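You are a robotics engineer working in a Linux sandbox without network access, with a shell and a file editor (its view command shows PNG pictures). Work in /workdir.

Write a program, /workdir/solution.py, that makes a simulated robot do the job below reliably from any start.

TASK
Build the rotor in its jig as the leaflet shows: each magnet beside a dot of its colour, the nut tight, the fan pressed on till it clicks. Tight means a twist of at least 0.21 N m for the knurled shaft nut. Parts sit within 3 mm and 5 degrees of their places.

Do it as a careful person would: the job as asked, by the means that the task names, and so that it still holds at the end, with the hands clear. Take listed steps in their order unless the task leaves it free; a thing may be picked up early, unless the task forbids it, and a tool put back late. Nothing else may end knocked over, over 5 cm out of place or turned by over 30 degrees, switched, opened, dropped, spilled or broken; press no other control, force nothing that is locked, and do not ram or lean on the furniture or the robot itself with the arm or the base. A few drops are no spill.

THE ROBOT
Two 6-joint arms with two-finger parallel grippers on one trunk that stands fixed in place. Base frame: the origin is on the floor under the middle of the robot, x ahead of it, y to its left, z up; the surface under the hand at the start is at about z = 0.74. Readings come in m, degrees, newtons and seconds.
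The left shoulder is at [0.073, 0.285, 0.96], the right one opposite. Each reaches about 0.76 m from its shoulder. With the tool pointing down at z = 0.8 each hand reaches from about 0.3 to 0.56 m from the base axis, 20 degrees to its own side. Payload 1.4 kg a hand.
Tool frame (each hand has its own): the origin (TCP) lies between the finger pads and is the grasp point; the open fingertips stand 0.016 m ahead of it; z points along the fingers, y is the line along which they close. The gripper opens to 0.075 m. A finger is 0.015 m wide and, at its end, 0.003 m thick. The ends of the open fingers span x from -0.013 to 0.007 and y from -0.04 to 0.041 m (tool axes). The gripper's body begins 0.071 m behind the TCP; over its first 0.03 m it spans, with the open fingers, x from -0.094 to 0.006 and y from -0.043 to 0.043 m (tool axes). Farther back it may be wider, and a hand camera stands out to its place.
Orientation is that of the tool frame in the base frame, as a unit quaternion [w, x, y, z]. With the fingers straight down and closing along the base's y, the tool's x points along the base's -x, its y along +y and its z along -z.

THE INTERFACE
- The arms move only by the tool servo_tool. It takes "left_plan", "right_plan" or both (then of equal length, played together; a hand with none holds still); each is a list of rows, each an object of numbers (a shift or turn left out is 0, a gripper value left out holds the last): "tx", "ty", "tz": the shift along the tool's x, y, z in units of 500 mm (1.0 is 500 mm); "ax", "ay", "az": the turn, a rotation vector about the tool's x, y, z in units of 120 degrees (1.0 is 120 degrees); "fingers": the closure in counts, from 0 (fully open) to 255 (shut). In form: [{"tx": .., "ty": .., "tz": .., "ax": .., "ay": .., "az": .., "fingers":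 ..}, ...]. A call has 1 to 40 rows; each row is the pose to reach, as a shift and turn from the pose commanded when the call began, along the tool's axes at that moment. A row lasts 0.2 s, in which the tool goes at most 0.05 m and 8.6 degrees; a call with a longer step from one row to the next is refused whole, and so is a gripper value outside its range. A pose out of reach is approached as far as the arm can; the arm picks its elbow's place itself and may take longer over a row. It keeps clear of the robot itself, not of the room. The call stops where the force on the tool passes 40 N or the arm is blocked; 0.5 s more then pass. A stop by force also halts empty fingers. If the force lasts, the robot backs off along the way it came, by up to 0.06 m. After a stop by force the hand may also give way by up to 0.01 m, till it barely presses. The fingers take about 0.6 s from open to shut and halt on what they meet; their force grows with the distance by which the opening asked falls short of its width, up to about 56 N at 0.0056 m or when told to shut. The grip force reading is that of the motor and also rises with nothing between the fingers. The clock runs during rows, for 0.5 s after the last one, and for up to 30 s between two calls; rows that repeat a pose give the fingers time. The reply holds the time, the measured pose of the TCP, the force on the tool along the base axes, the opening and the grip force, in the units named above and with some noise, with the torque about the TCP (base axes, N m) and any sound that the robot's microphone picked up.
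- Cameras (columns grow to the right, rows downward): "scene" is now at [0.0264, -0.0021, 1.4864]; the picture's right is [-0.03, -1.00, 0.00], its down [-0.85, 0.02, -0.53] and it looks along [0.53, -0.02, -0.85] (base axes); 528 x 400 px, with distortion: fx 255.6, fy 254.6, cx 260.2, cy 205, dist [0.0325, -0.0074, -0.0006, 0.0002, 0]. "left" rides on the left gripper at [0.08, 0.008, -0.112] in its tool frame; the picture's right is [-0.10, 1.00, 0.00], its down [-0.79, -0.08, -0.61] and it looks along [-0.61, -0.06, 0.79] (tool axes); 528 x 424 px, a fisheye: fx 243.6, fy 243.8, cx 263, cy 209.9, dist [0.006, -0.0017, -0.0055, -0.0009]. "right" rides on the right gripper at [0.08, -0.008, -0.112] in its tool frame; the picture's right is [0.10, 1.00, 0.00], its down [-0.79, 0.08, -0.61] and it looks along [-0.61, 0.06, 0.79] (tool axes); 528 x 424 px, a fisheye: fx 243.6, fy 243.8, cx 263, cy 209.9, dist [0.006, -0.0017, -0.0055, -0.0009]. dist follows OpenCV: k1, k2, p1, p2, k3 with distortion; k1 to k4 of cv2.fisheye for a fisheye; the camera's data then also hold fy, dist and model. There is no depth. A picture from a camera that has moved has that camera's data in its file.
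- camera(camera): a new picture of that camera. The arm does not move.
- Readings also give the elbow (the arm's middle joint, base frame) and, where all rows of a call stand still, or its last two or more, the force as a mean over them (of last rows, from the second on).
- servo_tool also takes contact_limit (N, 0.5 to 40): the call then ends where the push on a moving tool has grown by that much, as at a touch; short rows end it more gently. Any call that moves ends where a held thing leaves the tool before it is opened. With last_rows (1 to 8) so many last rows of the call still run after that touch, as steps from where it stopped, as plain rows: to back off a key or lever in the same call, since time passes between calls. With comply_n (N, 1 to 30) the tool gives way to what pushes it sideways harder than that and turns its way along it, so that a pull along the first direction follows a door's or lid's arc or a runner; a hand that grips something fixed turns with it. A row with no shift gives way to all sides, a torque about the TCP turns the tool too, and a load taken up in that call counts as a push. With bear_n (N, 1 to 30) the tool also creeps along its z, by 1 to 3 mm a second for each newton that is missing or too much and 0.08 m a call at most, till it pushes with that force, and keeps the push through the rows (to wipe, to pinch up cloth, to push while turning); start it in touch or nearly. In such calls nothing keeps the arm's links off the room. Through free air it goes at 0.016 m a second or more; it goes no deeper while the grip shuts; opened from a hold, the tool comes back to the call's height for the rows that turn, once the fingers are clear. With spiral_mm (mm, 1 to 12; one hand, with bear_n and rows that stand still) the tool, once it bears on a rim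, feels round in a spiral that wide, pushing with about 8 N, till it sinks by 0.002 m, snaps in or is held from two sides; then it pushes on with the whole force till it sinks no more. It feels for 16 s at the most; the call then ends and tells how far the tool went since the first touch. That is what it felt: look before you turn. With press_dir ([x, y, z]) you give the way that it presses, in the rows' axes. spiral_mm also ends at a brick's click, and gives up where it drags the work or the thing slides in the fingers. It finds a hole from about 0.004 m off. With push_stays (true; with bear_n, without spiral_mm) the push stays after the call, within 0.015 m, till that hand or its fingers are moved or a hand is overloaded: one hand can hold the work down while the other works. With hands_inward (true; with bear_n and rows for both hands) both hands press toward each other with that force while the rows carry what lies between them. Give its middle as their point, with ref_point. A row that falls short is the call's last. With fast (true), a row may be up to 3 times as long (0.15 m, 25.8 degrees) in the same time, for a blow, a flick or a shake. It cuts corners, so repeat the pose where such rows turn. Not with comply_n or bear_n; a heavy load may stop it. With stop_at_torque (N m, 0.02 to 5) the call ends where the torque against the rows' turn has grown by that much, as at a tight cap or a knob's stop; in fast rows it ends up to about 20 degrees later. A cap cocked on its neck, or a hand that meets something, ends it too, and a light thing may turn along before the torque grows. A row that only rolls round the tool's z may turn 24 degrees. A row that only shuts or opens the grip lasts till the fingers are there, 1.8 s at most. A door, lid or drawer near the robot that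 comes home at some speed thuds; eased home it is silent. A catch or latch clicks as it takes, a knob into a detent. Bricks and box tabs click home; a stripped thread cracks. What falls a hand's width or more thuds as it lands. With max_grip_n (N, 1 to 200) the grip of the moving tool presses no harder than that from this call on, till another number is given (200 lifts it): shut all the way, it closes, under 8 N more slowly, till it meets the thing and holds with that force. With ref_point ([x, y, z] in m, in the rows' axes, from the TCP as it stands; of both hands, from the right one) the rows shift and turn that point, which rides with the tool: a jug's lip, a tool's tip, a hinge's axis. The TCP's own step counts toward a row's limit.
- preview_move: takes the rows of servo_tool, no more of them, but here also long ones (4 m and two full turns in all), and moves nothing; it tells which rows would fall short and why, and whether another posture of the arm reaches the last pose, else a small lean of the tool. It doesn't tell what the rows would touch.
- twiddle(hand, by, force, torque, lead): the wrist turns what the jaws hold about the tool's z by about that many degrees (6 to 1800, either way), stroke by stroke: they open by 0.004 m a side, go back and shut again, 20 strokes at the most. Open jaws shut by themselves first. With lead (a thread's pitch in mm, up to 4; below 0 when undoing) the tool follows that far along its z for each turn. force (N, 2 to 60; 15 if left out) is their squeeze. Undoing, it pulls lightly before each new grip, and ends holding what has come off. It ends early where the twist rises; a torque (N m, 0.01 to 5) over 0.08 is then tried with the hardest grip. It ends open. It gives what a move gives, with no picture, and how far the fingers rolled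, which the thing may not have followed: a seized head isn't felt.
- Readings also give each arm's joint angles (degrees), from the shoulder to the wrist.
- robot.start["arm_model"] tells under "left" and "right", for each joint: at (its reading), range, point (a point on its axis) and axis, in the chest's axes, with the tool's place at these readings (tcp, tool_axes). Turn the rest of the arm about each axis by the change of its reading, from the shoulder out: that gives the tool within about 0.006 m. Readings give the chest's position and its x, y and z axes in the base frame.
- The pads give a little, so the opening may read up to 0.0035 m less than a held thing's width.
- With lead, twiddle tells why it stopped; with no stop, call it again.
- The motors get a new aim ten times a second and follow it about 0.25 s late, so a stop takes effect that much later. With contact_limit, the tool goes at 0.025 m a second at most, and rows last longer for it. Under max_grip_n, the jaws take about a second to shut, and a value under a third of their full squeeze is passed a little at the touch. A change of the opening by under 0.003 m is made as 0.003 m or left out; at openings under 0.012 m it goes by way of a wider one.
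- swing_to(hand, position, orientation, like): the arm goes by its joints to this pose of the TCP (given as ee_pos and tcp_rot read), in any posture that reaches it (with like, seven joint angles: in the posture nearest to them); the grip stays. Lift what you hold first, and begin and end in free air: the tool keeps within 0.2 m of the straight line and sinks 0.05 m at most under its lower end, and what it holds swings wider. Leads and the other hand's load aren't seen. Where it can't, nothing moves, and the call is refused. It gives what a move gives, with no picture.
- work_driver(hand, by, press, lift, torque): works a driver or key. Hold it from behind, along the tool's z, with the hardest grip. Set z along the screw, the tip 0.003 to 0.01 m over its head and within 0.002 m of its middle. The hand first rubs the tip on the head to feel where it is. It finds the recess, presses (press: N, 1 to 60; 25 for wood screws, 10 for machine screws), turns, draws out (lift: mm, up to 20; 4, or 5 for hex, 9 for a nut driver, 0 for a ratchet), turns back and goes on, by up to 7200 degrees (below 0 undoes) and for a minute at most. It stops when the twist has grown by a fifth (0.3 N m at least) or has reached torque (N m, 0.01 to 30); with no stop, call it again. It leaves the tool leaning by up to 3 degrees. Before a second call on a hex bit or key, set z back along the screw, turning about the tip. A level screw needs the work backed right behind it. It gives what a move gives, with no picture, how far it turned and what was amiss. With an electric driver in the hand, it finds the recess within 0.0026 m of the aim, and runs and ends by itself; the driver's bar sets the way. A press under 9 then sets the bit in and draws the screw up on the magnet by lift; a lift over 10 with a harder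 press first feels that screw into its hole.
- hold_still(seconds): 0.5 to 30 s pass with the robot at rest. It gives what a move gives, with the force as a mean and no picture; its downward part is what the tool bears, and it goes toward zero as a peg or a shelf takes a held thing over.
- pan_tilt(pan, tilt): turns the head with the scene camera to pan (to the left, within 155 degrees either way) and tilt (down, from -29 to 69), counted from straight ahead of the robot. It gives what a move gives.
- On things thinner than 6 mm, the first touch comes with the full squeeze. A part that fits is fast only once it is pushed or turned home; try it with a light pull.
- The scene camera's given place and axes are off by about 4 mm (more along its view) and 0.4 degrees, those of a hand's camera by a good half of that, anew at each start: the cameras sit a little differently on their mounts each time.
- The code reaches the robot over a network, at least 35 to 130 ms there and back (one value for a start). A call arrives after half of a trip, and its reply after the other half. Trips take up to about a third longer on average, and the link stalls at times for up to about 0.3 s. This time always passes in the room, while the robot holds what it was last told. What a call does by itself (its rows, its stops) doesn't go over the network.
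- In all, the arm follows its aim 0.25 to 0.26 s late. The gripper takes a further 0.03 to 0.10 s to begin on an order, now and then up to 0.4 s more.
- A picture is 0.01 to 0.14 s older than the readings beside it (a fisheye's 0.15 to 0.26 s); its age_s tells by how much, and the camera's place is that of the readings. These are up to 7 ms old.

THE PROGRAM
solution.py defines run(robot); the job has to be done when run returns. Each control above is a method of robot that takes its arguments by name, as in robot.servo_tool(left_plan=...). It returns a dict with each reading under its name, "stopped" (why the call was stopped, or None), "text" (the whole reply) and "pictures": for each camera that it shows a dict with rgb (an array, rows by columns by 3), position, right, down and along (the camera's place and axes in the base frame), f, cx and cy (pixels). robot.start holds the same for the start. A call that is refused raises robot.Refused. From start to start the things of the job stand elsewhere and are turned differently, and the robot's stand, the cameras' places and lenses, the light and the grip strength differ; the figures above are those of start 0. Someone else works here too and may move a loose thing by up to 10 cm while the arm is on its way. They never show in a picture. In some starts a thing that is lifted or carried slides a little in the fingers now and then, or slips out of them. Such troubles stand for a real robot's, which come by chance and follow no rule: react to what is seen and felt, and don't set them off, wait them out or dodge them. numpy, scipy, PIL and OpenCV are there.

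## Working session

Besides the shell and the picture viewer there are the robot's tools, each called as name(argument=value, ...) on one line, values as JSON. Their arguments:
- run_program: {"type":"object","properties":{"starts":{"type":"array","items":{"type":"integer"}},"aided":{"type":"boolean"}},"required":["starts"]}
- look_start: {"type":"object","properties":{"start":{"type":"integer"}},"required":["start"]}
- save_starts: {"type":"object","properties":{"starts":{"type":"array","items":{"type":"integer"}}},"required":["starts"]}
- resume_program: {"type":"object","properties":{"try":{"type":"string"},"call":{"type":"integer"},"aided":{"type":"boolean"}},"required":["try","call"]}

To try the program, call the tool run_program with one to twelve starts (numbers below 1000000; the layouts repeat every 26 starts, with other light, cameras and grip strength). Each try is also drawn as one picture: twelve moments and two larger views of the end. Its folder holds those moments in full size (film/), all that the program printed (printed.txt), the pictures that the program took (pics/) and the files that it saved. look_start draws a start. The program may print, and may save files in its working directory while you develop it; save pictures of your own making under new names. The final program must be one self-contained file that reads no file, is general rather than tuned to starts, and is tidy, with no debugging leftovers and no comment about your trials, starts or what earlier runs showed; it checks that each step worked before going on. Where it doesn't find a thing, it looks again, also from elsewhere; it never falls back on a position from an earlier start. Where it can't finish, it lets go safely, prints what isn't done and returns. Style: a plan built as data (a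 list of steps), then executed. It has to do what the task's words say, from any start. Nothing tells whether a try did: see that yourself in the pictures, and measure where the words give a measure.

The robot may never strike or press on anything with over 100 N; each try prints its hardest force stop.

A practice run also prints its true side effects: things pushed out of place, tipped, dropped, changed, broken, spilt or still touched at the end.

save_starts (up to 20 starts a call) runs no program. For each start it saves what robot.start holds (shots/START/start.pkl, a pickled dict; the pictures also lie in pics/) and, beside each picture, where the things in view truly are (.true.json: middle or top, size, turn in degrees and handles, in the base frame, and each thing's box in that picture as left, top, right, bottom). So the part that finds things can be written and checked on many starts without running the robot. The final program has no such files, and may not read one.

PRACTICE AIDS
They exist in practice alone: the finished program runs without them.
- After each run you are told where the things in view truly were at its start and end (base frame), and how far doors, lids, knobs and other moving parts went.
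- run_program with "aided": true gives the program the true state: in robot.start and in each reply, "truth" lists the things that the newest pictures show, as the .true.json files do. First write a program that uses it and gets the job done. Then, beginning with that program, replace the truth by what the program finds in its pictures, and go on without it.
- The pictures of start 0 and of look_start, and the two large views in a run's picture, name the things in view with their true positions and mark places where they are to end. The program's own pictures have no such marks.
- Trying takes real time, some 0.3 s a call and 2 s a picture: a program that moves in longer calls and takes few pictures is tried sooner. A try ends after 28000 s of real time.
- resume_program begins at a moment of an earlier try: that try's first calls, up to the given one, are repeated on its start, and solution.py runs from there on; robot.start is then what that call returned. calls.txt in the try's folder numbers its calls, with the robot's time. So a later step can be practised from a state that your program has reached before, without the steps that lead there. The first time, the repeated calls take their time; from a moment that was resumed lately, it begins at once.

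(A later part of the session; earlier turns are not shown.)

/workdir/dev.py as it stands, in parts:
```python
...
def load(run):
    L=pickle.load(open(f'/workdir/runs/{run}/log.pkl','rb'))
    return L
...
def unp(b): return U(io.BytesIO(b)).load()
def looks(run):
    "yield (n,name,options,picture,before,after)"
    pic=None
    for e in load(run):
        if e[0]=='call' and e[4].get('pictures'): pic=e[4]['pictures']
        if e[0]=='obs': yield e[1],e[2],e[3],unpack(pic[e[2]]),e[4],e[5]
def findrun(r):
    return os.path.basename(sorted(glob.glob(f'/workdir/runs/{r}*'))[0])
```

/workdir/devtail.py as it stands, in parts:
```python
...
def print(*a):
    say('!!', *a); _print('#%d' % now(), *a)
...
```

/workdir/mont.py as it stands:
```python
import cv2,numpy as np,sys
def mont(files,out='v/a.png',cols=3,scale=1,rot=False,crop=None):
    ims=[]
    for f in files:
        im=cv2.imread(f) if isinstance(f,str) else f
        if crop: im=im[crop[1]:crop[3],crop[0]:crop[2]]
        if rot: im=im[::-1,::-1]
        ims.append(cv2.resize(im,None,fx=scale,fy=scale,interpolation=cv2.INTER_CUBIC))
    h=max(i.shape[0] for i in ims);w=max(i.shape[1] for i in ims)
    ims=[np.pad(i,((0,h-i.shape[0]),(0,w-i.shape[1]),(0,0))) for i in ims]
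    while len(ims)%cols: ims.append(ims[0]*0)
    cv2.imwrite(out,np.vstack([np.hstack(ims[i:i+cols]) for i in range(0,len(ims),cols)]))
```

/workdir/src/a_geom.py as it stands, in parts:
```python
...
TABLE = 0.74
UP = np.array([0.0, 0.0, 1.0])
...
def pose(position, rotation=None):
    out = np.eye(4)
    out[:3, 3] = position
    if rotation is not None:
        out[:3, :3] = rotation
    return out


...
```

run_program(starts=[1,7,18,2,6,11,9,3,12,13,14,15], aided=true)

```text
start 1: the program ran to its end; ended at 1318 s after 918 calls; force stops 3, the hardest at 40 N; side effects: none; picture: runs/037_start1/film.png
truly, at the start (base frame, m): collared shaft middle [0.442, 0.198, 0.797], turned -151.0 degrees; slotted core middle [0.498, 0.067, 0.756], turned -99.0 degrees; brass end ring middle [0.65, -0.15, 0.747], turned 98.0 degrees; red magnet middle [0.45, -0.26, 0.761], turned -112.0 degrees; blue magnet middle [0.432, -0.304, 0.761], turned -112.0 degrees; red magnet middle [0.414, -0.347, 0.761], turned -112.0 degrees; blue magnet middle [0.494, -0.278, 0.761], turned -112.0 degrees; red magnet middle [0.477, -0.322, 0.761], turned -112.0 degrees; blue magnet middle [0.459, -0.365, 0.761], turned -112.0 degrees; knurled shaft nut middle [0.588, -0.253, 0.746], turned 127.0 degrees; cooling fan middle [0.784, -0.278, 0.747], turned 12.0 degrees; magnet holder middle [0.454, -0.313, 0.747], turned -112.0 degrees; shaft holder middle [0.605, 0.04, 0.754], turned -90.0 degrees
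truly, at the end (base frame, m): collared shaft middle [0.535, -0.1, 0.814], turned -96.0 degrees; slotted core middle [0.535, -0.1, 0.811], turned -99.0 degrees; brass end ring middle [0.535, -0.1, 0.833], turned 103.0 degrees; red magnet middle [0.543, -0.119, 0.811], turned -159.0 degrees; blue magnet middle [0.527, -0.081, 0.811], turned -158.0 degrees; blue magnet middle [0.522, -0.116, 0.811], turned -39.0 degrees; red magnet middle [0.515, -0.097, 0.811], turned -99.0 degrees; knurled shaft nut middle [0.535, -0.1, 0.846], turned 153.0 degrees; cooling fan middle [0.786, -0.277, 0.747], turned 12.0 degrees; magnet holder middle [0.456, -0.314, 0.747], turned -112.0 degrees
#787 set the fan on: the fan isn't where it was
#792 set the fan on: stopped in row 9 (right hand): the arm was blocked; the commanded pose is now the measured one
#799 set the fan on: stopped in row 11 (right hand): the arm was blocked; the commanded pose is now the measured one
#843 set the fan on: stopped in row 6 (right hand): the force on the tool passed its limit at 40 N (the readings are from after the stop); the commanded pose is now the measured one
#886 set the fan on: stopped in row 7 (right hand): the force on the tool passed its limit at 40 N (the readings are from after the stop); the commanded pose is now the measured one
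#909 set the fan on: stopped in row 7 (right hand): the force on the tool passed its limit at 40 N (the readings are from after the stop); the commanded pose is now the measured one
#918 NOT DONE set the fan on

start 7: the program ran to its end; ended at 709 s after 447 calls; force stops 0; side effects: none; picture: runs/037_start7/film.png
truly, at the start (base frame, m): collared shaft middle [0.344, 0.137, 0.797], turned -103.0 degrees; slotted core middle [0.413, 0.029, 0.756], turned 6.0 degrees; brass end ring middle [0.511, 0.432, 0.747], turned -93.0 degrees; red magnet middle [0.453, -0.067, 0.761], turned -72.0 degrees; blue magnet middle [0.468, -0.112, 0.761], turned -72.0 degrees; red magnet middle [0.483, -0.156, 0.761], turned -72.0 degrees; blue magnet middle [0.498, -0.052, 0.761], turned -72.0 degrees; red magnet middle [0.513, -0.097, 0.761], turned -72.0 degrees; blue magnet middle [0.528, -0.141, 0.761], turned -72.0 degrees; knurled shaft nut middle [0.667, 0.012, 0.746], turned -144.0 degrees; cooling fan middle [0.656, -0.08, 0.747], turned 173.0 degrees; magnet holder middle [0.491, -0.104, 0.747], turned -72.0 degrees; shaft holder middle [0.655, 0.24, 0.754], turned -90.0 degrees
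truly, at the end (base frame, m): collared shaft middle [0.585, 0.1, 0.814], turned -90.0 degrees; slotted core middle [0.585, 0.1, 0.811], turned -90.0 degrees; brass end ring middle [0.511, 0.432, 0.747], turned -93.0 degrees; red magnet middle [0.565, 0.1, 0.811], turned -90.0 degrees; blue magnet middle [0.616, 0.126, 0.76], turned 90.0 degrees; red magnet middle [0.482, -0.155, 0.761], turned -72.0 degrees; blue magnet middle [0.575, 0.082, 0.811], turned -30.0 degrees; blue magnet middle [0.528, -0.14, 0.761], turned -72.0 degrees; knurled shaft nut middle [0.667, 0.012, 0.746], turned -144.0 degrees; cooling fan middle [0.656, -0.08, 0.747], turned 173.0 degrees
#322 put a magnet into slot 4: the blue can't be found
#361 put a magnet into slot 4: the blue can't be found
#400 put a magnet into slot 4: the blue can't be found
#439 put a magnet into slot 4: the blue can't be found
#447 NOT DONE put a magnet into slot 4

start 18: the program ran to its end; ended at 1356 s after 837 calls; force stops 0; side effects: none; picture: runs/037_start18/film.png
truly, at the start (base frame, m): collared shaft middle [0.478, 0.069, 0.797], turned 164.0 degrees; slotted core middle [0.434, 0.18, 0.756], turned 143.0 degrees; brass end ring middle [0.329, 0.188, 0.747], turned -15.0 degrees; red magnet middle [0.444, -0.013, 0.761], turned -115.0 degrees; blue magnet middle [0.424, -0.056, 0.761], turned -115.0 degrees; red magnet middle [0.404, -0.098, 0.761], turned -115.0 degrees; blue magnet middle [0.487, -0.033, 0.761], turned -115.0 degrees; red magnet middle [0.467, -0.076, 0.761], turned -115.0 degrees; blue magnet middle [0.448, -0.119, 0.761], turned -115.0 degrees; knurled shaft nut middle [0.692, 0.022, 0.746], turned 146.0 degrees; cooling fan middle [0.612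, -0.027, 0.747], turned -14.0 degrees; magnet holder middle [0.446, -0.066, 0.747], turned -115.0 degrees; shaft holder middle [0.655, 0.24, 0.754], turned -90.0 degrees
truly, at the end (base frame, m): collared shaft middle [0.585, 0.1, 0.814], turned -97.0 degrees; slotted core middle [0.585, 0.1, 0.811], turned -98.0 degrees; brass end ring middle [0.585, 0.1, 0.833], turned -79.0 degrees; knurled shaft nut middle [0.585, 0.1, 0.846], turned 143.0 degrees; cooling fan middle [0.585, 0.1, 0.862], turned 14.0 degrees
#837 done, twist 0.36 t 1356.2

start 2: the program ran to its end; ended at 1136 s after 771 calls; force stops 0; side effects: none; picture: runs/037_start2/film.png
truly, at the start (base frame, m): collared shaft middle [0.395, 0.127, 0.797], turned -50.0 degrees; slotted core middle [0.647, 0.039, 0.756], turned -154.0 degrees; brass end ring middle [0.43, 0.221, 0.747], turned 126.0 degrees; red magnet middle [0.407, 0.003, 0.761], turned -55.0 degrees; blue magnet middle [0.434, -0.035, 0.761], turned -55.0 degrees; red magnet middle [0.461, -0.074, 0.761], turned -55.0 degrees; blue magnet middle [0.446, 0.031, 0.761], turned -55.0 degrees; red magnet middle [0.473, -0.008, 0.761], turned -55.0 degrees; blue magnet middle [0.5, -0.046, 0.761], turned -55.0 degrees; knurled shaft nut middle [0.619, -0.086, 0.746], turned 108.0 degrees; cooling fan middle [0.673, -0.16, 0.747], turned -2.0 degrees; magnet holder middle [0.454, -0.022, 0.747], turned -55.0 degrees; shaft holder middle [0.605, 0.24, 0.754], turned -90.0 degrees
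truly, at the end (base frame, m): collared shaft middle [0.535, 0.1, 0.814], turned -92.0 degrees; slotted core middle [0.535, 0.1, 0.811], turned -94.0 degrees; brass end ring middle [0.503, 0.218, 0.746], turned 156.0 degrees; red magnet middle [0.515, 0.101, 0.811], turned -92.0 degrees; blue magnet middle [0.524, 0.083, 0.811], turned -33.0 degrees; blue magnet middle [0.526, 0.119, 0.811], turned -154.0 degrees; knurled shaft nut middle [0.619, -0.086, 0.746], turned 108.0 degrees; cooling fan middle [0.673, -0.16, 0.747], turned -2.0 degrees
#496 put a magnet into slot 6: the blue slipped out of the fingers
#646 lay the end ring on: the ring slipped out of the fingers
#718 lay the end ring on: the ring can't be found
#733 lay the end ring on: the grip missed the ring
#749 lay the end ring on: the grip missed the ring
#765 lay the end ring on: the grip missed the ring
#771 NOT DONE lay the end ring on

start 6: the program ran to its end; ended at 1217 s after 765 calls; force stops 0; side effects: none; picture: runs/037_start6/film.png
truly, at the start (base frame, m): collared shaft middle [0.436, 0.118, 0.797], turned -36.0 degrees; slotted core middle [0.615, 0.381, 0.756], turned 30.0 degrees; brass end ring middle [0.465, 0.276, 0.747], turned 83.0 degrees; red magnet middle [0.414, -0.009, 0.761], turned -58.0 degrees; blue magnet middle [0.438, -0.049, 0.761], turned -58.0 degrees; red magnet middle [0.463, -0.089, 0.761], turned -58.0 degrees; blue magnet middle [0.455, 0.016, 0.761], turned -58.0 degrees; red magnet middle [0.479, -0.024, 0.761], turned -58.0 degrees; blue magnet middle [0.504, -0.064, 0.761], turned -58.0 degrees; knurled shaft nut middle [0.625, -0.064, 0.746], turned -44.0 degrees; cooling fan middle [0.647, -0.15, 0.747], turned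 35.0 degrees; magnet holder middle [0.459, -0.036, 0.747], turned -58.0 degrees
truly, at the end (base frame, m): collared shaft middle [0.585, 0.05, 0.814], turned -96.0 degrees; slotted core middle [0.585, 0.05, 0.811], turned -97.0 degrees; brass end ring middle [0.585, 0.05, 0.833], turned 120.0 degrees; knurled shaft nut middle [0.585, 0.05, 0.846], turned -63.0 degrees; cooling fan middle [0.585, 0.05, 0.862], turned 49.0 degrees
#765 done, twist 0.41 t 1216.6

start 11: the program ran to its end; ended at 1169 s after 756 calls; force stops 0; side effects: none; picture: runs/037_start11/film.png
truly, at the start (base frame, m): collared shaft middle [0.333, 0.143, 0.797], turned -141.0 degrees; slotted core middle [0.598, 0.102, 0.756], turned -64.0 degrees; brass end ring middle [0.539, 0.395, 0.747], turned -18.0 degrees; red magnet middle [0.396, -0.065, 0.761], turned -73.0 degrees; blue magnet middle [0.41, -0.11, 0.761], turned -73.0 degrees; red magnet middle [0.423, -0.155, 0.761], turned -73.0 degrees; blue magnet middle [0.442, -0.051, 0.761], turned -73.0 degrees; red magnet middle [0.456, -0.096, 0.761], turned -73.0 degrees; blue magnet middle [0.469, -0.141, 0.761], turned -73.0 degrees; knurled shaft nut middle [0.573, 0.034, 0.746], turned -93.0 degrees; cooling fan middle [0.601, -0.099, 0.747], turned 5.0 degrees; shaft holder middle [0.555, 0.24, 0.754], turned -90.0 degrees; magnet holder middle [0.433, -0.103, 0.747], turned -73.0 degrees
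truly, at the end (base frame, m): collared shaft middle [0.485, 0.1, 0.814], turned -97.0 degrees; slotted core middle [0.485, 0.1, 0.811], turned -97.0 degrees; brass end ring middle [0.485, 0.099, 0.833], turned -25.0 degrees; knurled shaft nut middle [0.485, 0.1, 0.846], turned -110.0 degrees; cooling fan middle [0.485, 0.099, 0.862], turned 5.0 degrees
#756 done, twist 0.40 t 1169.2

start 9: the program ran to its end; ended at 1099 s after 762 calls; force stops 0; side effects: none; picture: runs/037_start9/film.png
truly, at the start (base frame, m): collared shaft middle [0.519, 0.345, 0.797], turned -77.0 degrees; slotted core middle [0.424, 0.107, 0.756], turned -126.0 degrees; brass end ring middle [0.643, 0.009, 0.747], turned -53.0 degrees; red magnet middle [0.394, -0.132, 0.761], turned -84.0 degrees; blue magnet middle [0.399, -0.179, 0.761], turned -84.0 degrees; red magnet middle [0.404, -0.225, 0.761], turned -84.0 degrees; blue magnet middle [0.442, -0.127, 0.761], turned -84.0 degrees; red magnet middle [0.447, -0.174, 0.761], turned -84.0 degrees; blue magnet middle [0.452, -0.22, 0.761], turned -84.0 degrees; knurled shaft nut middle [0.51, -0.173, 0.746], turned -123.0 degrees; cooling fan middle [0.57, -0.314, 0.747], turned 54.0 degrees; shaft holder middle [0.605, 0.14, 0.754], turned -90.0 degrees; magnet holder middle [0.423, -0.176, 0.747], turned -84.0 degrees
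truly, at the end (base frame, m): collared shaft middle [0.535, 0.0, 0.814], turned -91.0 degrees; slotted core middle [0.535, 0.0, 0.811], turned -91.0 degrees; brass end ring middle [0.535, 0.0, 0.833], turned -9.0 degrees; knurled shaft nut middle [0.535, 0.0, 0.846], turned -147.0 degrees; cooling fan middle [0.535, 0.0, 0.862], turned 51.0 degrees; magnet holder middle [0.423, -0.176, 0.747], turned -84.0 degrees
#362 lay the end ring on: the ring slipped out of the fingers
#762 done, twist 0.38 t 1098.8

start 3: the program ran to its end; ended at 1309 s after 847 calls; force stops 0; side effects: none; picture: runs/037_start3/film.png
truly, at the start (base frame, m): collared shaft middle [0.44, 0.122, 0.797], turned 103.0 degrees; slotted core middle [0.43, 0.009, 0.756], turned 153.0 degrees; brass end ring middle [0.457, 0.223, 0.747], turned -119.0 degrees; red magnet middle [0.422, -0.076, 0.761], turned -86.0 degrees; blue magnet middle [0.426, -0.123, 0.761], turned -86.0 degrees; red magnet middle [0.43, -0.17, 0.761], turned -86.0 degrees; blue magnet middle [0.47, -0.073, 0.761], turned -86.0 degrees; red magnet middle [0.474, -0.119, 0.761], turned -86.0 degrees; blue magnet middle [0.477, -0.166, 0.761], turned -86.0 degrees; knurled shaft nut middle [0.6, -0.118, 0.746], turned 76.0 degrees; cooling fan middle [0.711, -0.23, 0.747], turned -125.0 degrees; magnet holder middle [0.45, -0.121, 0.747], turned -86.0 degrees; shaft holder middle [0.605, 0.19, 0.754], turned -90.0 degrees
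truly, at the end (base frame, m): collared shaft middle [0.535, 0.05, 0.814], turned -95.0 degrees; slotted core middle [0.535, 0.05, 0.811], turned -95.0 degrees; brass end ring middle [0.535, 0.05, 0.833], turned -94.0 degrees; knurled shaft nut middle [0.535, 0.05, 0.846], turned 46.0 degrees; cooling fan middle [0.535, 0.05, 0.862], turned -79.0 degrees
#847 done, twist 0.39 t 1309.1

start 12: the program ran to its end; ended at 1191 s after 741 calls; force stops 0; side effects: none; picture: runs/037_start12/film.png
truly, at the start (base frame, m): collared shaft middle [0.458, 0.229, 0.797], turned 162.0 degrees; slotted core middle [0.484, 0.396, 0.756], turned 159.0 degrees; brass end ring middle [0.409, 0.107, 0.747], turned -157.0 degrees; red magnet middle [0.518, -0.035, 0.761], turned -126.0 degrees; blue magnet middle [0.491, -0.073, 0.761], turned -126.0 degrees; red magnet middle [0.463, -0.111, 0.761], turned -126.0 degrees; blue magnet middle [0.557, -0.063, 0.761], turned -126.0 degrees; red magnet middle [0.53, -0.101, 0.761], turned -126.0 degrees; blue magnet middle [0.502, -0.14, 0.761], turned -126.0 degrees; knurled shaft nut middle [0.633, -0.065, 0.746], turned 47.0 degrees; cooling fan middle [0.656, -0.177, 0.747], turned 172.0 degrees; magnet holder middle [0.51, -0.087, 0.747], turned -126.0 degrees; shaft holder middle [0.605, 0.24, 0.754], turned -90.0 degrees
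truly, at the end (base frame, m): collared shaft middle [0.535, 0.1, 0.814], turned -91.0 degrees; slotted core middle [0.535, 0.1, 0.811], turned -92.0 degrees; brass end ring middle [0.535, 0.1, 0.833], turned 157.0 degrees; knurled shaft nut middle [0.535, 0.1, 0.846], turned 21.0 degrees; cooling fan middle [0.535, 0.1, 0.862], turned -171.0 degrees
#741 done, twist 0.37 t 1190.8

start 13: the program ran to its end; ended at 1247 s after 792 calls; force stops 0; side effects: none; picture: runs/037_start13/film.png
truly, at the start (base frame, m): collared shaft middle [0.657, -0.08, 0.797], turned 97.0 degrees; slotted core middle [0.521, 0.259, 0.756], turned 20.0 degrees; brass end ring middle [0.408, 0.067, 0.747], turned -162.0 degrees; red magnet middle [0.427, -0.119, 0.761], turned -66.0 degrees; blue magnet middle [0.446, -0.162, 0.761], turned -66.0 degrees; red magnet middle [0.465, -0.205, 0.761], turned -66.0 degrees; blue magnet middle [0.471, -0.1, 0.761], turned -66.0 degrees; red magnet middle [0.49, -0.143, 0.761], turned -66.0 degrees; blue magnet middle [0.509, -0.186, 0.761], turned -66.0 degrees; knurled shaft nut middle [0.587, -0.117, 0.746], turned 19.0 degrees; cooling fan middle [0.654, -0.225, 0.747], turned 28.0 degrees; magnet holder middle [0.468, -0.152, 0.747], turned -66.0 degrees; shaft holder middle [0.605, 0.14, 0.754], turned -90.0 degrees
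truly, at the end (base frame, m): collared shaft middle [0.535, 0.0, 0.814], turned -90.0 degrees; slotted core middle [0.535, 0.0, 0.811], turned -89.0 degrees; brass end ring middle [0.535, 0.0, 0.833], turned 147.0 degrees; knurled shaft nut middle [0.535, 0.0, 0.846], turned 40.0 degrees; cooling fan middle [0.535, 0.0, 0.862], turned 45.0 degrees
#792 done, twist 0.41 t 1246.9

start 14: the program ran to its end; ended at 1190 s after 790 calls; force stops 0; side effects: none; picture: runs/037_start14/film.png
truly, at the start (base frame, m): collared shaft middle [0.442, 0.261, 0.797], turned 165.0 degrees; slotted core middle [0.387, 0.159, 0.756], turned 140.0 degrees; brass end ring middle [0.486, 0.178, 0.747], turned 172.0 degrees; red magnet middle [0.361, -0.086, 0.761], turned -87.0 degrees; blue magnet middle [0.364, -0.133, 0.761], turned -87.0 degrees; red magnet middle [0.366, -0.18, 0.761], turned -87.0 degrees; blue magnet middle [0.409, -0.084, 0.761], turned -87.0 degrees; red magnet middle [0.412, -0.131, 0.761], turned -87.0 degrees; blue magnet middle [0.414, -0.178, 0.761], turned -87.0 degrees; knurled shaft nut middle [0.598, -0.115, 0.746], turned -171.0 degrees; cooling fan middle [0.529, -0.232, 0.747], turned 121.0 degrees; magnet holder middle [0.388, -0.132, 0.747], turned -87.0 degrees
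truly, at the end (base frame, m): collared shaft middle [0.535, 0.05, 0.814], turned -95.0 degrees; slotted core middle [0.535, 0.05, 0.811], turned -95.0 degrees; brass end ring middle [0.535, 0.05, 0.833], turned 136.0 degrees; knurled shaft nut middle [0.535, 0.05, 0.846], turned 174.0 degrees; cooling fan middle [0.535, 0.05, 0.862], turned 120.0 degrees; magnet holder middle [0.387, -0.131, 0.747], turned -88.0 degrees
#790 done, twist 0.38 t 1189.5

start 15: the program ran to its end; ended at 1195 s after 773 calls; force stops 0; side effects: none; picture: runs/037_start15/film.png
truly, at the start (base frame, m): collared shaft middle [0.503, 0.24, 0.797], turned -69.0 degrees; slotted core middle [0.453, 0.15, 0.756], turned -13.0 degrees; brass end ring middle [0.408, 0.235, 0.747], turned -22.0 degrees; red magnet middle [0.387, -0.062, 0.761], turned -84.0 degrees; blue magnet middle [0.392, -0.108, 0.761], turned -84.0 degrees; red magnet middle [0.397, -0.155, 0.761], turned -84.0 degrees; blue magnet middle [0.435, -0.057, 0.761], turned -84.0 degrees; red magnet middle [0.44, -0.103, 0.761], turned -84.0 degrees; blue magnet middle [0.445, -0.15, 0.761], turned -84.0 degrees; knurled shaft nut middle [0.632, -0.142, 0.746], turned -175.0 degrees; cooling fan middle [0.631, -0.317, 0.747], turned -48.0 degrees; magnet holder middle [0.416, -0.106, 0.747], turned -84.0 degrees; shaft holder middle [0.605, 0.14, 0.754], turned -90.0 degrees
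truly, at the end (base frame, m): collared shaft middle [0.535, 0.0, 0.814], turned -95.0 degrees; slotted core middle [0.535, 0.0, 0.811], turned -95.0 degrees; brass end ring middle [0.535, 0.0, 0.833], turned -101.0 degrees; knurled shaft nut middle [0.535, 0.0, 0.846], turned -173.0 degrees; cooling fan middle [0.535, 0.0, 0.862], turned -33.0 degrees
#773 done, twist 0.34 t 1194.6
```

```bash
cd /workdir && cat tr.sh; grep -n "====" runs/037_start7/trace.txt; awk '/==== step 6/,0' runs/037_start7/trace.txt | cut -c1-220 | head -120
```

```text
#!/bin/bash
# tr.sh run a b : trace lines between calls a and b
f=$(ls -d runs/$1 runs/$1* 2>/dev/null | head -1)/trace.txt
awk -v a=$2 -v b=$3 '{ if (match($0,/^ #[0-9]+/)) n=substr($0,3,RLENGTH-2)+0; if (n>=a && n<=b) print }' $f | sed -E 's/ M \[[^]]*\]//; s/servo_tool/st/; s/ bias \[[^]]*\]//; s/ \[\]$//; s/  +/ /g' | cut -c1-${4:-190}
1:==== step 0 find the jig and the parts call 0 t 0.0 real 20:22:02
8:==== step 1 set the shaft into the jig call 20 t 38.1 real 20:22:43
47:==== step 2 slide the core onto the shaft call 75 t 104.3 real 20:24:15
90:==== step 3 put a magnet into slot 1 call 132 t 182.7 real 20:26:19
123:==== step 4 put a magnet into slot 2 call 178 t 251.4 real 20:27:45
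150:==== step 5 put a magnet into slot 3 call 212 t 305.8 real 20:28:47
177:==== step 6 put a magnet into slot 4 call 248 t 365.4 real 20:29:57
==== step 6 put a magnet into slot 4 call 248 t 365.4 real 20:29:57
 #253 look r [2.3 0.2 2.5] ho98 ji89 fa92 nu89 ro63
located holder (496.0 -104.4 0.1) tilt 0.0,-0.0 yaw -72.2 TRUE (491 -105 0) tilt 0 yaw 19 
magnets ['blue', 'red', 'blue']
way blue 8.3 left cost 8.3 w16 pitch 52 direct
 #256 servo_tool l 200 F [-1.0, -1.2, -0.5] M [0.01, 0.0, 0.03] w 28.3 g 0.0 []
 #259 look l [-3.2  0.2 -2.8] ho90 ji65 fa72 nu66 ro57 bl85 re76 bl88
 #260 settle 1 [-1.4  1.2 -3.2] bias [-0.4  0.4 -1. ]
 #261 look l [-0.5  0.9 -1.9] ho83 ji75 nu71 ro60 bl86 re97 bl92
 #265 settle 4 [1.  0.6 0.7] bias [-0.   1.3 -2.8]
 #266 look l [-0.1  1.7 -2. ] ho81 ji76 nu66 ro63 bl84 re84 bl87
 #266 settle 0 [ 1.9 -1.4  3.2] bias [-0.   1.3 -2.8]
 #267 servo_tool l 50 F [1.5, -2.7, -1.3] M [0.03, -0.01, 0.0] w 14.9 g 50.5 []
attached blue (473.0 -111.3 5.0) tilt 0.4,-0.4 yaw 18.1 TRUE (468 -111 5) tilt 1 yaw 18
 #271 look l [ 1.5 -1.   3.2] ji73 st94 fa89 nu94 ro71 bl91 held blue [ 0.2  0.3  1.   0.2  0.  -0. ]
 #273 look l [ 0.8 -1.2  1.9] ji69 st91 fa87 nu100 ro64 bl85 held blue [-0.   0.  -0.1 -0.   0.   0. ]
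 #275 settle 2 [0.3 0.4 1. ] bias [ 0.   0.4 -0.7]
 #276 look l [-0.2  0.1 -0.9] ji65 st93 fa87 nu100 ro69 bl78 held blue [ 0.   0.  -0.   0.1 -0.  -0. ]
 #277 settle 1 [-0.2 -0.4  0.7] bias [-0.   0.3 -0.4]
 #279 look l [ 0.7 -0.6  1.2] ji65 st83 fa96 nu97 ro58 bl72 held blue [-0.  -0.   0.  -0.   0.1  0. ]
   feel 83.0 (-1.3, 0, 0) -> [ 0.7 -1.2 86.5] F [-1.5, -0.9, 2.8] TRUE (611 98 87) tilt 1 yaw -1
 #281 look l [ 0.2 -0.3  1.1] ji71 st95 fa90 nu92 ro61 held blue [-0.  0. -0.  0.  0. -0.]
   feel 78.0 (0, 0, 0) -> [ 4.6 -0.8 81. ] F [-1.8, 1.3, 1.2] TRUE (614 99 81) tilt 1 yaw -1
 #283 look l [1.6 1.4 0.4] ji67 st93 fa81 nu95 ro55 held blue [ 0. -0. -0.  0.  0. -0.]
   feel 71.0 (0, 0, 0) -> [ 4.9  0.1 73.8] F [1.9, -0.8, 1.0] TRUE (614 100 74) tilt 2 yaw 0
 #285 servo_tool l 200 F [-2.2, 0.8, -0.7] M [-0.01, -0.06, 0.0] w 21.9 g 0.1 []
 #287 servo_tool l 200 F [2.1, -0.4, -1.4] M [0.0, -0.01, -0.03] w 74.5 g 0.1 []
 #289 look l [2.5 0.9 0.1] ho100 ji74 st98 fa71 nu95 ro67 re73 bl81
stands out 3 None
 #294 look r [ 0.2 -0.9  0.8] ho99 ji88 fa83 nu88 ro58
located holder (495.4 -102.5 0.0) tilt -0.0,-0.0 yaw -72.8 TRUE (490 -103 0) tilt 0 yaw 18 
magnets ['red', 'blue']
spot blue False (920.0 580.0 0.0) tilt 0.0,0.0 yaw 0.0 TRUE (616 126 12) tilt 90 yaw 180
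 #299 look l [-0.9 -0.7  2.3] ho97 ji88 ri93 ro69
spot blue True (664.3 123.6 2.5) tilt -55.3,14.8 yaw -15.0 TRUE (616 126 12) tilt 90 yaw 180
 #301 look l [ 2.9  3.6 -2.2] ho98 ji75 st100 fa78 ro68 re76 bl81 bl6
spot blue True (639.3 107.9 2.5) tilt -0.0,57.3 yaw -90.0 TRUE (616 126 12) tilt 90 yaw 180
 #303 look l [ 0.5  1.9 -2.1] ho100 ji82 st100 fa85 ro63
examined blue False (639.3 107.9 2.5) tilt -0.0,57.3 yaw -90.0 TRUE (616 126 12) tilt 90 yaw 180
 #305 look l [-1.3 -1.   1.9] ho100 ji77 st98 fa89 nu95 ro63 re75 bl92
spot blue True (637.5 113.6 8.0) tilt -0.0,57.3 yaw 0.0 TRUE (616 126 12) tilt 90 yaw 180
 #307 look l [ 2.4  2.3 -1.6] ho98 ji71 st100 fa91 ro64 re75 bl87
spot blue True (640.1 108.2 2.5) tilt -0.0,57.3 yaw -90.0 TRUE (616 126 12) tilt 90 yaw 180
 #309 look l [ 0.2  2.2 -2.6] ho100 ji77 st100 fa100 ro67
examined blue False (639.8 108.2 2.2) tilt 1.6,57.3 yaw -91.6 TRUE (616 126 12) tilt 90 yaw 180
 #311 look l [-0.8  0.6  2.7] ji81 st97 ri96 ro60
spot blue True (635.8 102.2 8.0) tilt -0.0,57.3 yaw 0.0 TRUE (616 126 12) tilt 90 yaw 180
 #313 look l [ 2.   0.7 -1.9] ho98 ji74 st100 fa76 nu100 ro64 re78 bl87
spot blue True (639.5 110.6 2.5) tilt -0.0,57.3 yaw -90.0 TRUE (616 126 12) tilt 90 yaw 180
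 #315 look l [ 0.2  2.5 -2.1] ho100 ji77 st100 fa90 ro64
examined blue False (639.5 110.6 2.5) tilt -0.0,57.3 yaw -90.0 TRUE (616 126 12) tilt 90 yaw 180
 #318 look r [-0.8  0.8 -0.7] ho98 re88 bl94
spot blue False (639.5 110.6 2.5) tilt -0.0,57.3 yaw -90.0 TRUE (616 126 12) tilt 90 yaw 180
 #320 look r [-1.  -1.4 -0.9] ho97 ji94 fa87 nu92 ro58 re83 bl77
spot blue False (639.5 110.6 2.5) tilt -0.0,57.3 yaw -90.0 TRUE (616 126 12) tilt 90 yaw 180
 #322 look r [-1.5  5.1  0.5] ho97 fa82 re92 bl92
spot blue False (639.5 110.6 2.5) tilt -0.0,57.3 yaw -90.0 TRUE (616 126 12) tilt 90 yaw 180
!! put a magnet into slot 4: the blue can't be found
 #323 servo_tool r 200 F [-3.5, 0.1, -0.8] M [-0.04, -0.07, 0.03] w 75.0 g 0.2 []
 #328 look l [ 2.2  1.  -3.1] ho98 ji66 st100 fa81 nu96 ro63 re64 bl93
stands out 3 None
 #333 look r [ 0.8 -1.   0.5] ho98 ji89 fa78 nu96 ro68
located holder (495.0 -102.5 -0.0) tilt -0.0,0.0 yaw -72.8 TRUE (490 -103 0) tilt 0 yaw 18 
magnets ['red', 'blue']
spot blue False (920.0 580.0 0.0) tilt 0.0,0.0 yaw 0.0 TRUE (616 126 12) tilt 90 yaw 180
 #338 look l [-1.5 -0.6  1.7] ho97 ji87 ri93 ro62
spot blue True (660.8 125.2 2.5) tilt -55.3,14.8 yaw -15.0 TRUE (616 126 12) tilt 90 yaw 180
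 #340 look l [ 1.9  2.3 -0.7] ho100 ji76 st100 fa91 ro66 re84 bl81 bl16
spot blue True (639.2 109.0 2.5) tilt -0.0,57.3 yaw -90.0 TRUE (616 126 12) tilt 90 yaw 180
 #342 look l [ 0.7  2.  -1.3] ho100 ji81 st100 fa95 ro62
examined blue False (638.7 109.0 2.4) tilt 0.0,57.3 yaw -90.0 TRUE (616 126 12) tilt 90 yaw 180
 #344 look l [-1.9 -1.2  1.6] ho100 ji80 st98 fa94 nu95 ro64 re75 bl85
spot blue True (641.4 144.1 8.0) tilt -14.8,-55.3 yaw 165.0 TRUE (616 126 12) tilt 90 yaw 180
 #346 look l [ 2.4  2.4 -1.1] ho98 ji76 st100 fa100 ro68 re75 bl87
spot blue True (639.3 108.9 2.5) tilt -0.0,57.3 yaw -90.0 TRUE (616 126 12) tilt 90 yaw 180
 #348 look l [ 0.2  1.8 -1.8] ho100 ji81 st100 fa85 ro65
examined blue False (639.1 108.9 2.2) tilt 1.6,57.3 yaw -91.5 TRUE (616 126 12) tilt 90 yaw 180
 #350 look l [-0.6  0.4  2.3] ji79 st93 ri96 ro66
spot blue True (635.3 102.4 8.0) tilt -0.0,57.3 yaw 0.0 TRUE (616 126 12) tilt 90 yaw 180
 #352 look l [ 1.6  0.6 -1.6] ho98 ji75 st100 fa85 nu100 ro62 re78 bl75
spot blue True (639.7 109.0 2.5) tilt -0.0,57.3 yaw -90.0 TRUE (616 126 12) tilt 90 yaw 180
 #354 look l [ 0.6  2.3 -1.6] ho100 ji75 st100 fa95 ro68
examined blue False (638.3 109.1 1.9) tilt 2.7,57.2 yaw -92.6 TRUE (616 126 12) tilt 90 yaw 180
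 #357 look r [-0.5  0.1 -0.7] ho98 re94 bl76
spot blue False (638.3 109.1 1.9) tilt 2.7,57.2 yaw -92.6 TRUE (616 126 12) tilt 90 yaw 180
 #359 look r [-1.  -1.1 -1. ] ho97 ji93 fa79 nu96 ro68 re66 bl94
spot blue False (638.2 109.1 1.9) tilt 2.7,57.2 yaw -92.6 TRUE (616 126 12) tilt 90 yaw 180
 #361 look r [-1.1  4.3  1. ] ho100 fa82 re92 bl85
spot blue False (638.2 109.1 1.9) tilt 2.7,57.2 yaw -92.6 TRUE (616 126 12) tilt 90 yaw 180
!! put a magnet into slot 4: the blue can't be found
 #362 servo_tool r 200 F [-3.4, 0.6, -0.6] M [-0.01, -0.04, 0.03] w 75.0 g 0.0 []
 #367 look l [ 3.   1.3 -3.4] ho98 ji65 st93 fa92 nu92 ro65 re85 bl87
stands out 3 None
 #372 look r [ 0.8 -0.8  0.9] ho100 ji90 fa82 nu96 ro63
located holder (494.7 -102.5 -0.0) tilt -0.0,0.0 yaw -72.8 TRUE (490 -103 0) tilt 0 yaw 18 
magnets ['red', 'blue']
spot blue False (920.0 580.0 0.0) tilt 0.0,0.0 yaw 0.0 TRUE (616 126 12) tilt 90 yaw 180
 #377 look l [-1.6 -0.3  1.1] ho97 ji89 ri95 ro64
spot blue True (649.3 143.9 2.5) tilt -14.8,-55.3 yaw 75.0 TRUE (616 126 12) tilt 90 yaw 180
 #379 look l [ 1.7  2.7 -0.9] ho98 ji76 st100 fa95 ro65 re84 bl81
spot blue True (639.6 107.1 2.5) tilt -0.0,57.3 yaw -90.0 TRUE (616 126 12) tilt 90 yaw 180
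 #381 look l [ 0.2  1.8 -1.7] ho100 ji77 st100 fa95 ro66
examined blue False (638.9 107.1 2.2) tilt 1.2,57.3 yaw -91.2 TRUE (616 126 12) tilt 90 yaw 180
 #383 look l [-1.9 -1.1  1.4] ho100 ji76 st100 fa94 nu95 ro61 re73 bl84
spot blue True (637.0 110.9 8.0) tilt -0.0,57.3 yaw 0.0 TRUE (616 126 12) tilt 90 yaw 180
 #385 look l [ 2.2  2.2 -0.8] ho100 ji74 st100 fa100 ro71 re80 bl75 bl100
spot blue True (638.6 109.2 2.5) tilt -0.0,57.3 yaw -90.0 TRUE (616 126 12) tilt 90 yaw 180
 #387 look l [-0.3  1.6 -1.7] ho100 ji78 st100 fa90 ro62
examined blue False (638.6 109.2 2.5) tilt -0.0,57.3 yaw -90.0 TRUE (616 126 12) tilt 90 yaw 180
 #389 look l [-0.4  0.3  2.1] ji81 st97 ri96 ro72
spot blue True (634.4 102.4 8.0) tilt -0.0,57.3 yaw 0.0 TRUE (616 126 12) tilt 90 yaw 180
 #391 look l [ 1.2  0.3 -1.6] ho100 ji77 st100 fa76 nu91 ro69 re92 bl81
spot blue True (639.7 108.5 2.5) tilt -0.0,57.3 yaw -90.0 TRUE (616 126 12) tilt 90 yaw 180
 #393 look l [ 0.4  2.1 -1.4] ho100 ji77 st100 fa90 ro68
examined blue False (638.4 108.5 1.8) tilt 3.0,57.2 yaw -93.0 TRUE (616 126 12) tilt 90 yaw 180
 #396 look r [-0.5  0.5 -0.6] ho100 re83 bl94
spot blue False (638.4 108.5 1.8) tilt 3.0,57.2 yaw -93.0 TRUE (616 126 12) tilt 90 yaw 180
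 #398 look r [-0.8 -1.4 -0.9] ho97 ji95 fa87 nu96 ro56 re83 bl77
spot blue False (638.4 108.5 1.8) tilt 3.0,57.2 yaw -93.0 TRUE (616 126 12) tilt 90 yaw 180
 #400 look r [-1.4  4.   0.6] ho100 fa100 re92 bl100
```

View /workdir/runs/037_start7/film.png

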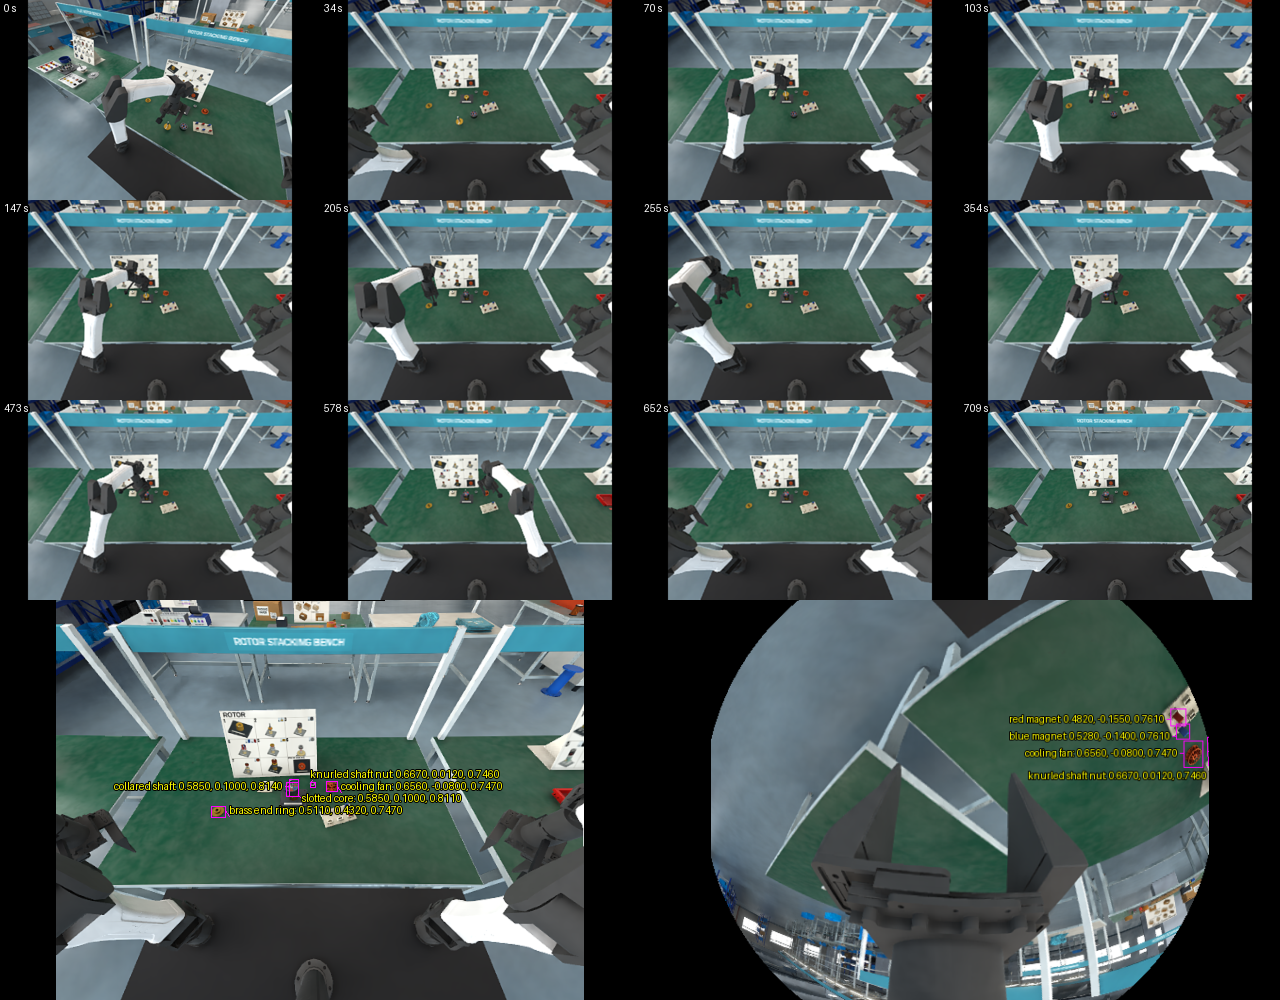

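```bash
cd /workdir && cat dev.py; cat sv.py; cat t38.py
```

```text
import os
os.environ['OMP_NUM_THREADS']=os.environ['OPENBLAS_NUM_THREADS']='1'
import glob,pickle
for f in sorted(glob.glob('/workdir/src/*.py')): exec(compile(open(f).read(),f,'exec'))
from mont import mont
np.set_printoptions(linewidth=200,precision=2,suppress=True)
def overlay(scene,pic,C,scale=3,bodies=None,spacing=3,gamma=.75):
    O=Outline(scene,pic,C,[k for k in range(len(scene)) if any(s.outline for s in scene[k][0])] if bodies is None else bodies,spacing)
    im=cv2.resize((255*(pic.rgb/255.)**gamma).astype(np.uint8)[...,::-1],None,fx=scale,fy=scale,interpolation=cv2.INTER_CUBIC)
    for u in pic.pixels(O.ray@C[:3,:3]): cv2.circle(im,(int(round((u[0]+.5)*scale-.5)),int(round((u[1]+.5)*scale-.5))),1 if scale>2 else 0,(255,0,255),-1)
    return im
def start(s): return pickle.load(open(f'/workdir/shots/{s}/start.pkl','rb'))
def readpose(st,h):
    q=st[h+'_tcp_rot'];return pose(st[h+'_ee_pos'],Rotation.from_quat(q[1:]+q[:1]).as_matrix())
KIND={'collared shaft':'shaft','slotted core':'core','brass end ring':'ring','knurled shaft nut':'nut','cooling fan':'fan','magnet holder':'holder','shaft holder':'stand','red magnet':'red','blue magnet':'blue'}
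def truthposes(T):
    out=[]
    for t in T:
        k=KIND.get(t['name'])
        if k: out.append((k,upright(*t['centre'][:2],t['foot_top_z'][0],(t['yaw']+(0 if k=='holder' else 90))*DEG)))
    return out
STAND={23:(.605,.19),6:(.655,.19),10:(.605,.24),14:(.555,.14)}
def layout(s):
    import truth
    L=truthposes(truth.things(s%26))
    if not any(k=='stand' for k,T in L): L.append(('stand',upright(*STAND[s%26],TABLE)))
    S=[T for k,T in L if k=='stand'][0]
    return [('jig',upright(S[0,3]-.07,S[1,3]-.14,TABLE))]+L
def mmdeg(v): return np.asarray(v)*[1e3,1e3,1e3,1/DEG,1/DEG,1/DEG]
def show(w,name,pic,scale=3,**k):
    im=overlay(w.scene(),pic,w.camera(name,pic,w.mean)[0],scale,**k)
    return im if name=='scene' else im[::-1,::-1]
def load(run):
    L=pickle.load(open(f'/workdir/runs/{run}/log.pkl','rb'))
    return L
def unpack(p): return Picture({**p,'rgb':cv2.imdecode(p['rgb'],1)})
import sys,types,io
class U(pickle.Unpickler):
    def find_class(self,m,n): return globals()[n] if m=='sol' else super().find_class(m,n)
def unp(b): return U(io.BytesIO(b)).load()
def looks(run):
    "yield (n,name,options,picture,before,after)"
    pic=None
    for e in load(run):
        if e[0]=='call' and e[4].get('pictures'): pic=e[4]['pictures']
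        if e[0]=='obs': yield e[1],e[2],e[3],unpack(pic[e[2]]),e[4],e[5]
def findrun(r):
    return os.path.basename(sorted(glob.glob(f'/workdir/runs/{r}*'))[0])
# sv.py run n,n,.. [half] [scale] [raw|before|both] [focus kind]
from dev import *
run=findrun(sys.argv[1]);ns=[int(a) for a in sys.argv[2].split(',')]
half=int(sys.argv[3]) if len(sys.argv)>3 else 100;scale=int(sys.argv[4]) if len(sys.argv)>4 else 3
mode=sys.argv[5] if len(sys.argv)>5 else 'after';focus=sys.argv[6] if len(sys.argv)>6 else None
ims=[]
for n,name,k,pic,b,a in looks(run):
    if n not in ns: continue
    w=unp(b if mode=='before' else a)
    if name!='scene': w.note(name,pic.told@inverse(MOUNT[name]))
    v=w.view(name,pic)
    p=carry(w.pose([t for t in w.things if t.kind==focus][0]),np.array([0,0,.02])) if focus else carry(w.tool(name),np.array([0.01,0,.03])) if name!='scene' else w.things[2].base[:3,3]
    u=v.pixel(p)
    for m in (['raw','after'] if mode=='both' else [mode]):
        im=overlay(w.scene(),pic,v.camera,scale,bodies=[] if m=='raw' else None)
        im=cv2.getRectSubPix(im,(2*half*scale,2*half*scale),(int(u[0]*scale),int(u[1]*scale)))
        im=np.ascontiguousarray(im if name=='scene' else im[::-1,::-1]);cv2.putText(im,str(n),(5,20),0,.7,(0,255,255),2);ims.append(im)
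mont(ims,'v/a.png',cols=min(len(ims),max(1,1500//(2*half*scale))))
# first pushes of magnets: estimate before and after, in level axes of the tool (along, lateral, z over entry)
from dev import *
import re
rows=[]
for run in sorted(glob.glob('runs/%s*'%sys.argv[1])):
    L=open(run+'/trace.txt').read().split('\n');ev=[];n=0;slot=None
    for i,l in enumerate(L):
        m=re.match(r' #(\d+) look',l)
        if m: prev,n=n,int(m[1]) if int(m[1])!=n else n
        m=re.match(r'==== step (\d+)',l)
        if m: slot=int(m[1])-3
        m=re.match(r'   feel 83.0 \((.*?)\) -> \[(.*?)\]',l)
        if m and 0<=slot<6:
            nx=[x for x in L[i+1:i+8] if x.startswith('   feel')]
            ok=bool(nx) and nx[0].startswith('   feel 78') and float(re.search(r'-> \[(.*?)\]',nx[0])[1].split()[2])<82.5
            ev.append((n,slot,m[1],ok))
    O=[(n,name,a) for n,name,k,pic,b,a in looks(run[5:]) if any(0<=e[0]-n<12 for e in ev)]
    for n,slot,d,ok in ev:
        i=max(i for i,o in enumerate(O) if o[0]==n);j=max(i for i,o in enumerate(O) if o[0]<n);out=[]
        for o in (O[j],O[i]):
            w=unp(o[2]);t=[t for t in w.things if t.hand][0];R=w.pose([t for t in w.things if t.kind=='rotor'][0]);tool=w.tool(o[1]);A=level_axes(tool)[:3,:3]
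            S=R@upright(*polar(SLOT_RADIUS*MM,SLOTS[slot]),.087,SLOTS[slot]);out.append((w.pose(t)[:3,3]-S[:3,3])@A*1e3)
        rows.append(('edge' if w.width[o[1]]>.01 else 'face',ok,o[1][0],run[14:],n,slot,d,*out,wrap(2*(yaw_of(w.pose(t))-yaw_of(S)))/2/DEG,np.arccos(-tool[2,2])/DEG))
pickle.dump(rows,open('pecks.pkl','wb'))
for g in ('edge','face'):
    for ok in (True,False):
        r=[x for x in rows if x[0]==g and x[1]==ok];a=np.array([np.r_[x[7],x[8],x[9]] for x in r])
        print(g,ok,len(r),'median',np.median(a,0).round(1),'p10',np.percentile(a,10,0).round(1),'p90',np.percentile(a,90,0).round(1))
for x in rows:
    if not x[1] and x[6]=='0, 0, 0': print(x[0],*x[2:6],x[7].round(1),x[8].round(1),'%.1f p%.0f'%x[9:])
```

```bash
cd /workdir && cat > t44.py <<'EOF'
# t44 run a b : estimates of rotor, held thing and tool at each look, against the truth
from dev import *
run=findrun(sys.argv[1]);a,b=int(sys.argv[2]),int(sys.argv[3])
L=load(run);T={e[1]:e[4].get('truth') for e in L if e[0]=='call'}
for n,name,k,pic,be,af in looks(run):
    if not a<=n<=b: continue
    w=unp(af);R=[t for t in w.things if t.kind=='rotor'];J=[t for t in w.things if t.kind=='jig'][0]
    P=w.pose(R[0])@pose(UP*.087) if R else None;H=[t for t in w.things if t.hand]
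    print(n,name[0],'jig',(w.pose(J)[:3,3]-UP*TABLE)*1e3,'rotor top',(P[:3,3]-UP*TABLE)*1e3 if R else '',*[('held',(w.pose(t)[:3,3]-UP*TABLE)*1e3,'in hand',t.base[:3,3]*1e3,'sd',np.sqrt(np.diag(w.cover)[t.states][:3])*1e3) for t in H])
EOF
python3 t44.py 037_start7 253 290; python3 sv.py 037_start7 271,276,279,281 90 4 after
```

```text
253 r jig [593.94 100.36   0.21] rotor top [593.62  99.96  87.48]
259 l jig [593.86 100.32   0.21] rotor top [593.7   99.73  87.47]
261 l jig [593.83 100.33   0.21] rotor top [593.85  99.69  87.46]
266 l jig [593.82 100.34   0.21] rotor top [593.9   99.69  87.46]
271 l jig [593.83 100.42   0.2 ] rotor top [593.55 100.    87.43] ('held', array([614.3 , 100.25, 124.93]), 'in hand', array([20.15,  0.37, 24.39]), 'sd', array([0.5 , 0.17, 0.7 ]))
273 l jig [593.8  100.39   0.21] rotor top [593.62 100.19  87.42] ('held', array([611.19, 100.19,  88.77]), 'in hand', array([20.24,  0.4 , 24.45]), 'sd', array([0.51, 0.16, 0.69]))
276 l jig [593.77 100.38   0.21] rotor top [593.71 100.19  87.42] ('held', array([611.74,  99.99,  89.38]), 'in hand', array([20.22,  0.43, 24.49]), 'sd', array([0.51, 0.16, 0.68]))
279 l jig [593.77 100.39   0.22] rotor top [594.51  99.89  87.45] ('held', array([615.85,  98.26,  86.7 ]), 'in hand', array([20.24,  0.43, 24.47]), 'sd', array([0.53, 0.16, 0.7 ]))
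281 l jig [593.76 100.41   0.22] rotor top [593.49 100.27  87.45] ('held', array([618.76,  98.92,  81.57]), 'in hand', array([20.26,  0.45, 24.44]), 'sd', array([0.57, 0.17, 0.74]))
283 l jig [593.75 100.41   0.23] rotor top [592.97 100.43  87.44] ('held', array([618.69,  99.89,  74.6 ]), 'in hand', array([20.29,  0.44, 24.46]), 'sd', array([0.58, 0.18, 0.76]))
289 l jig [593.6  100.4    0.23] rotor top [593.56 100.37  87.45]
```

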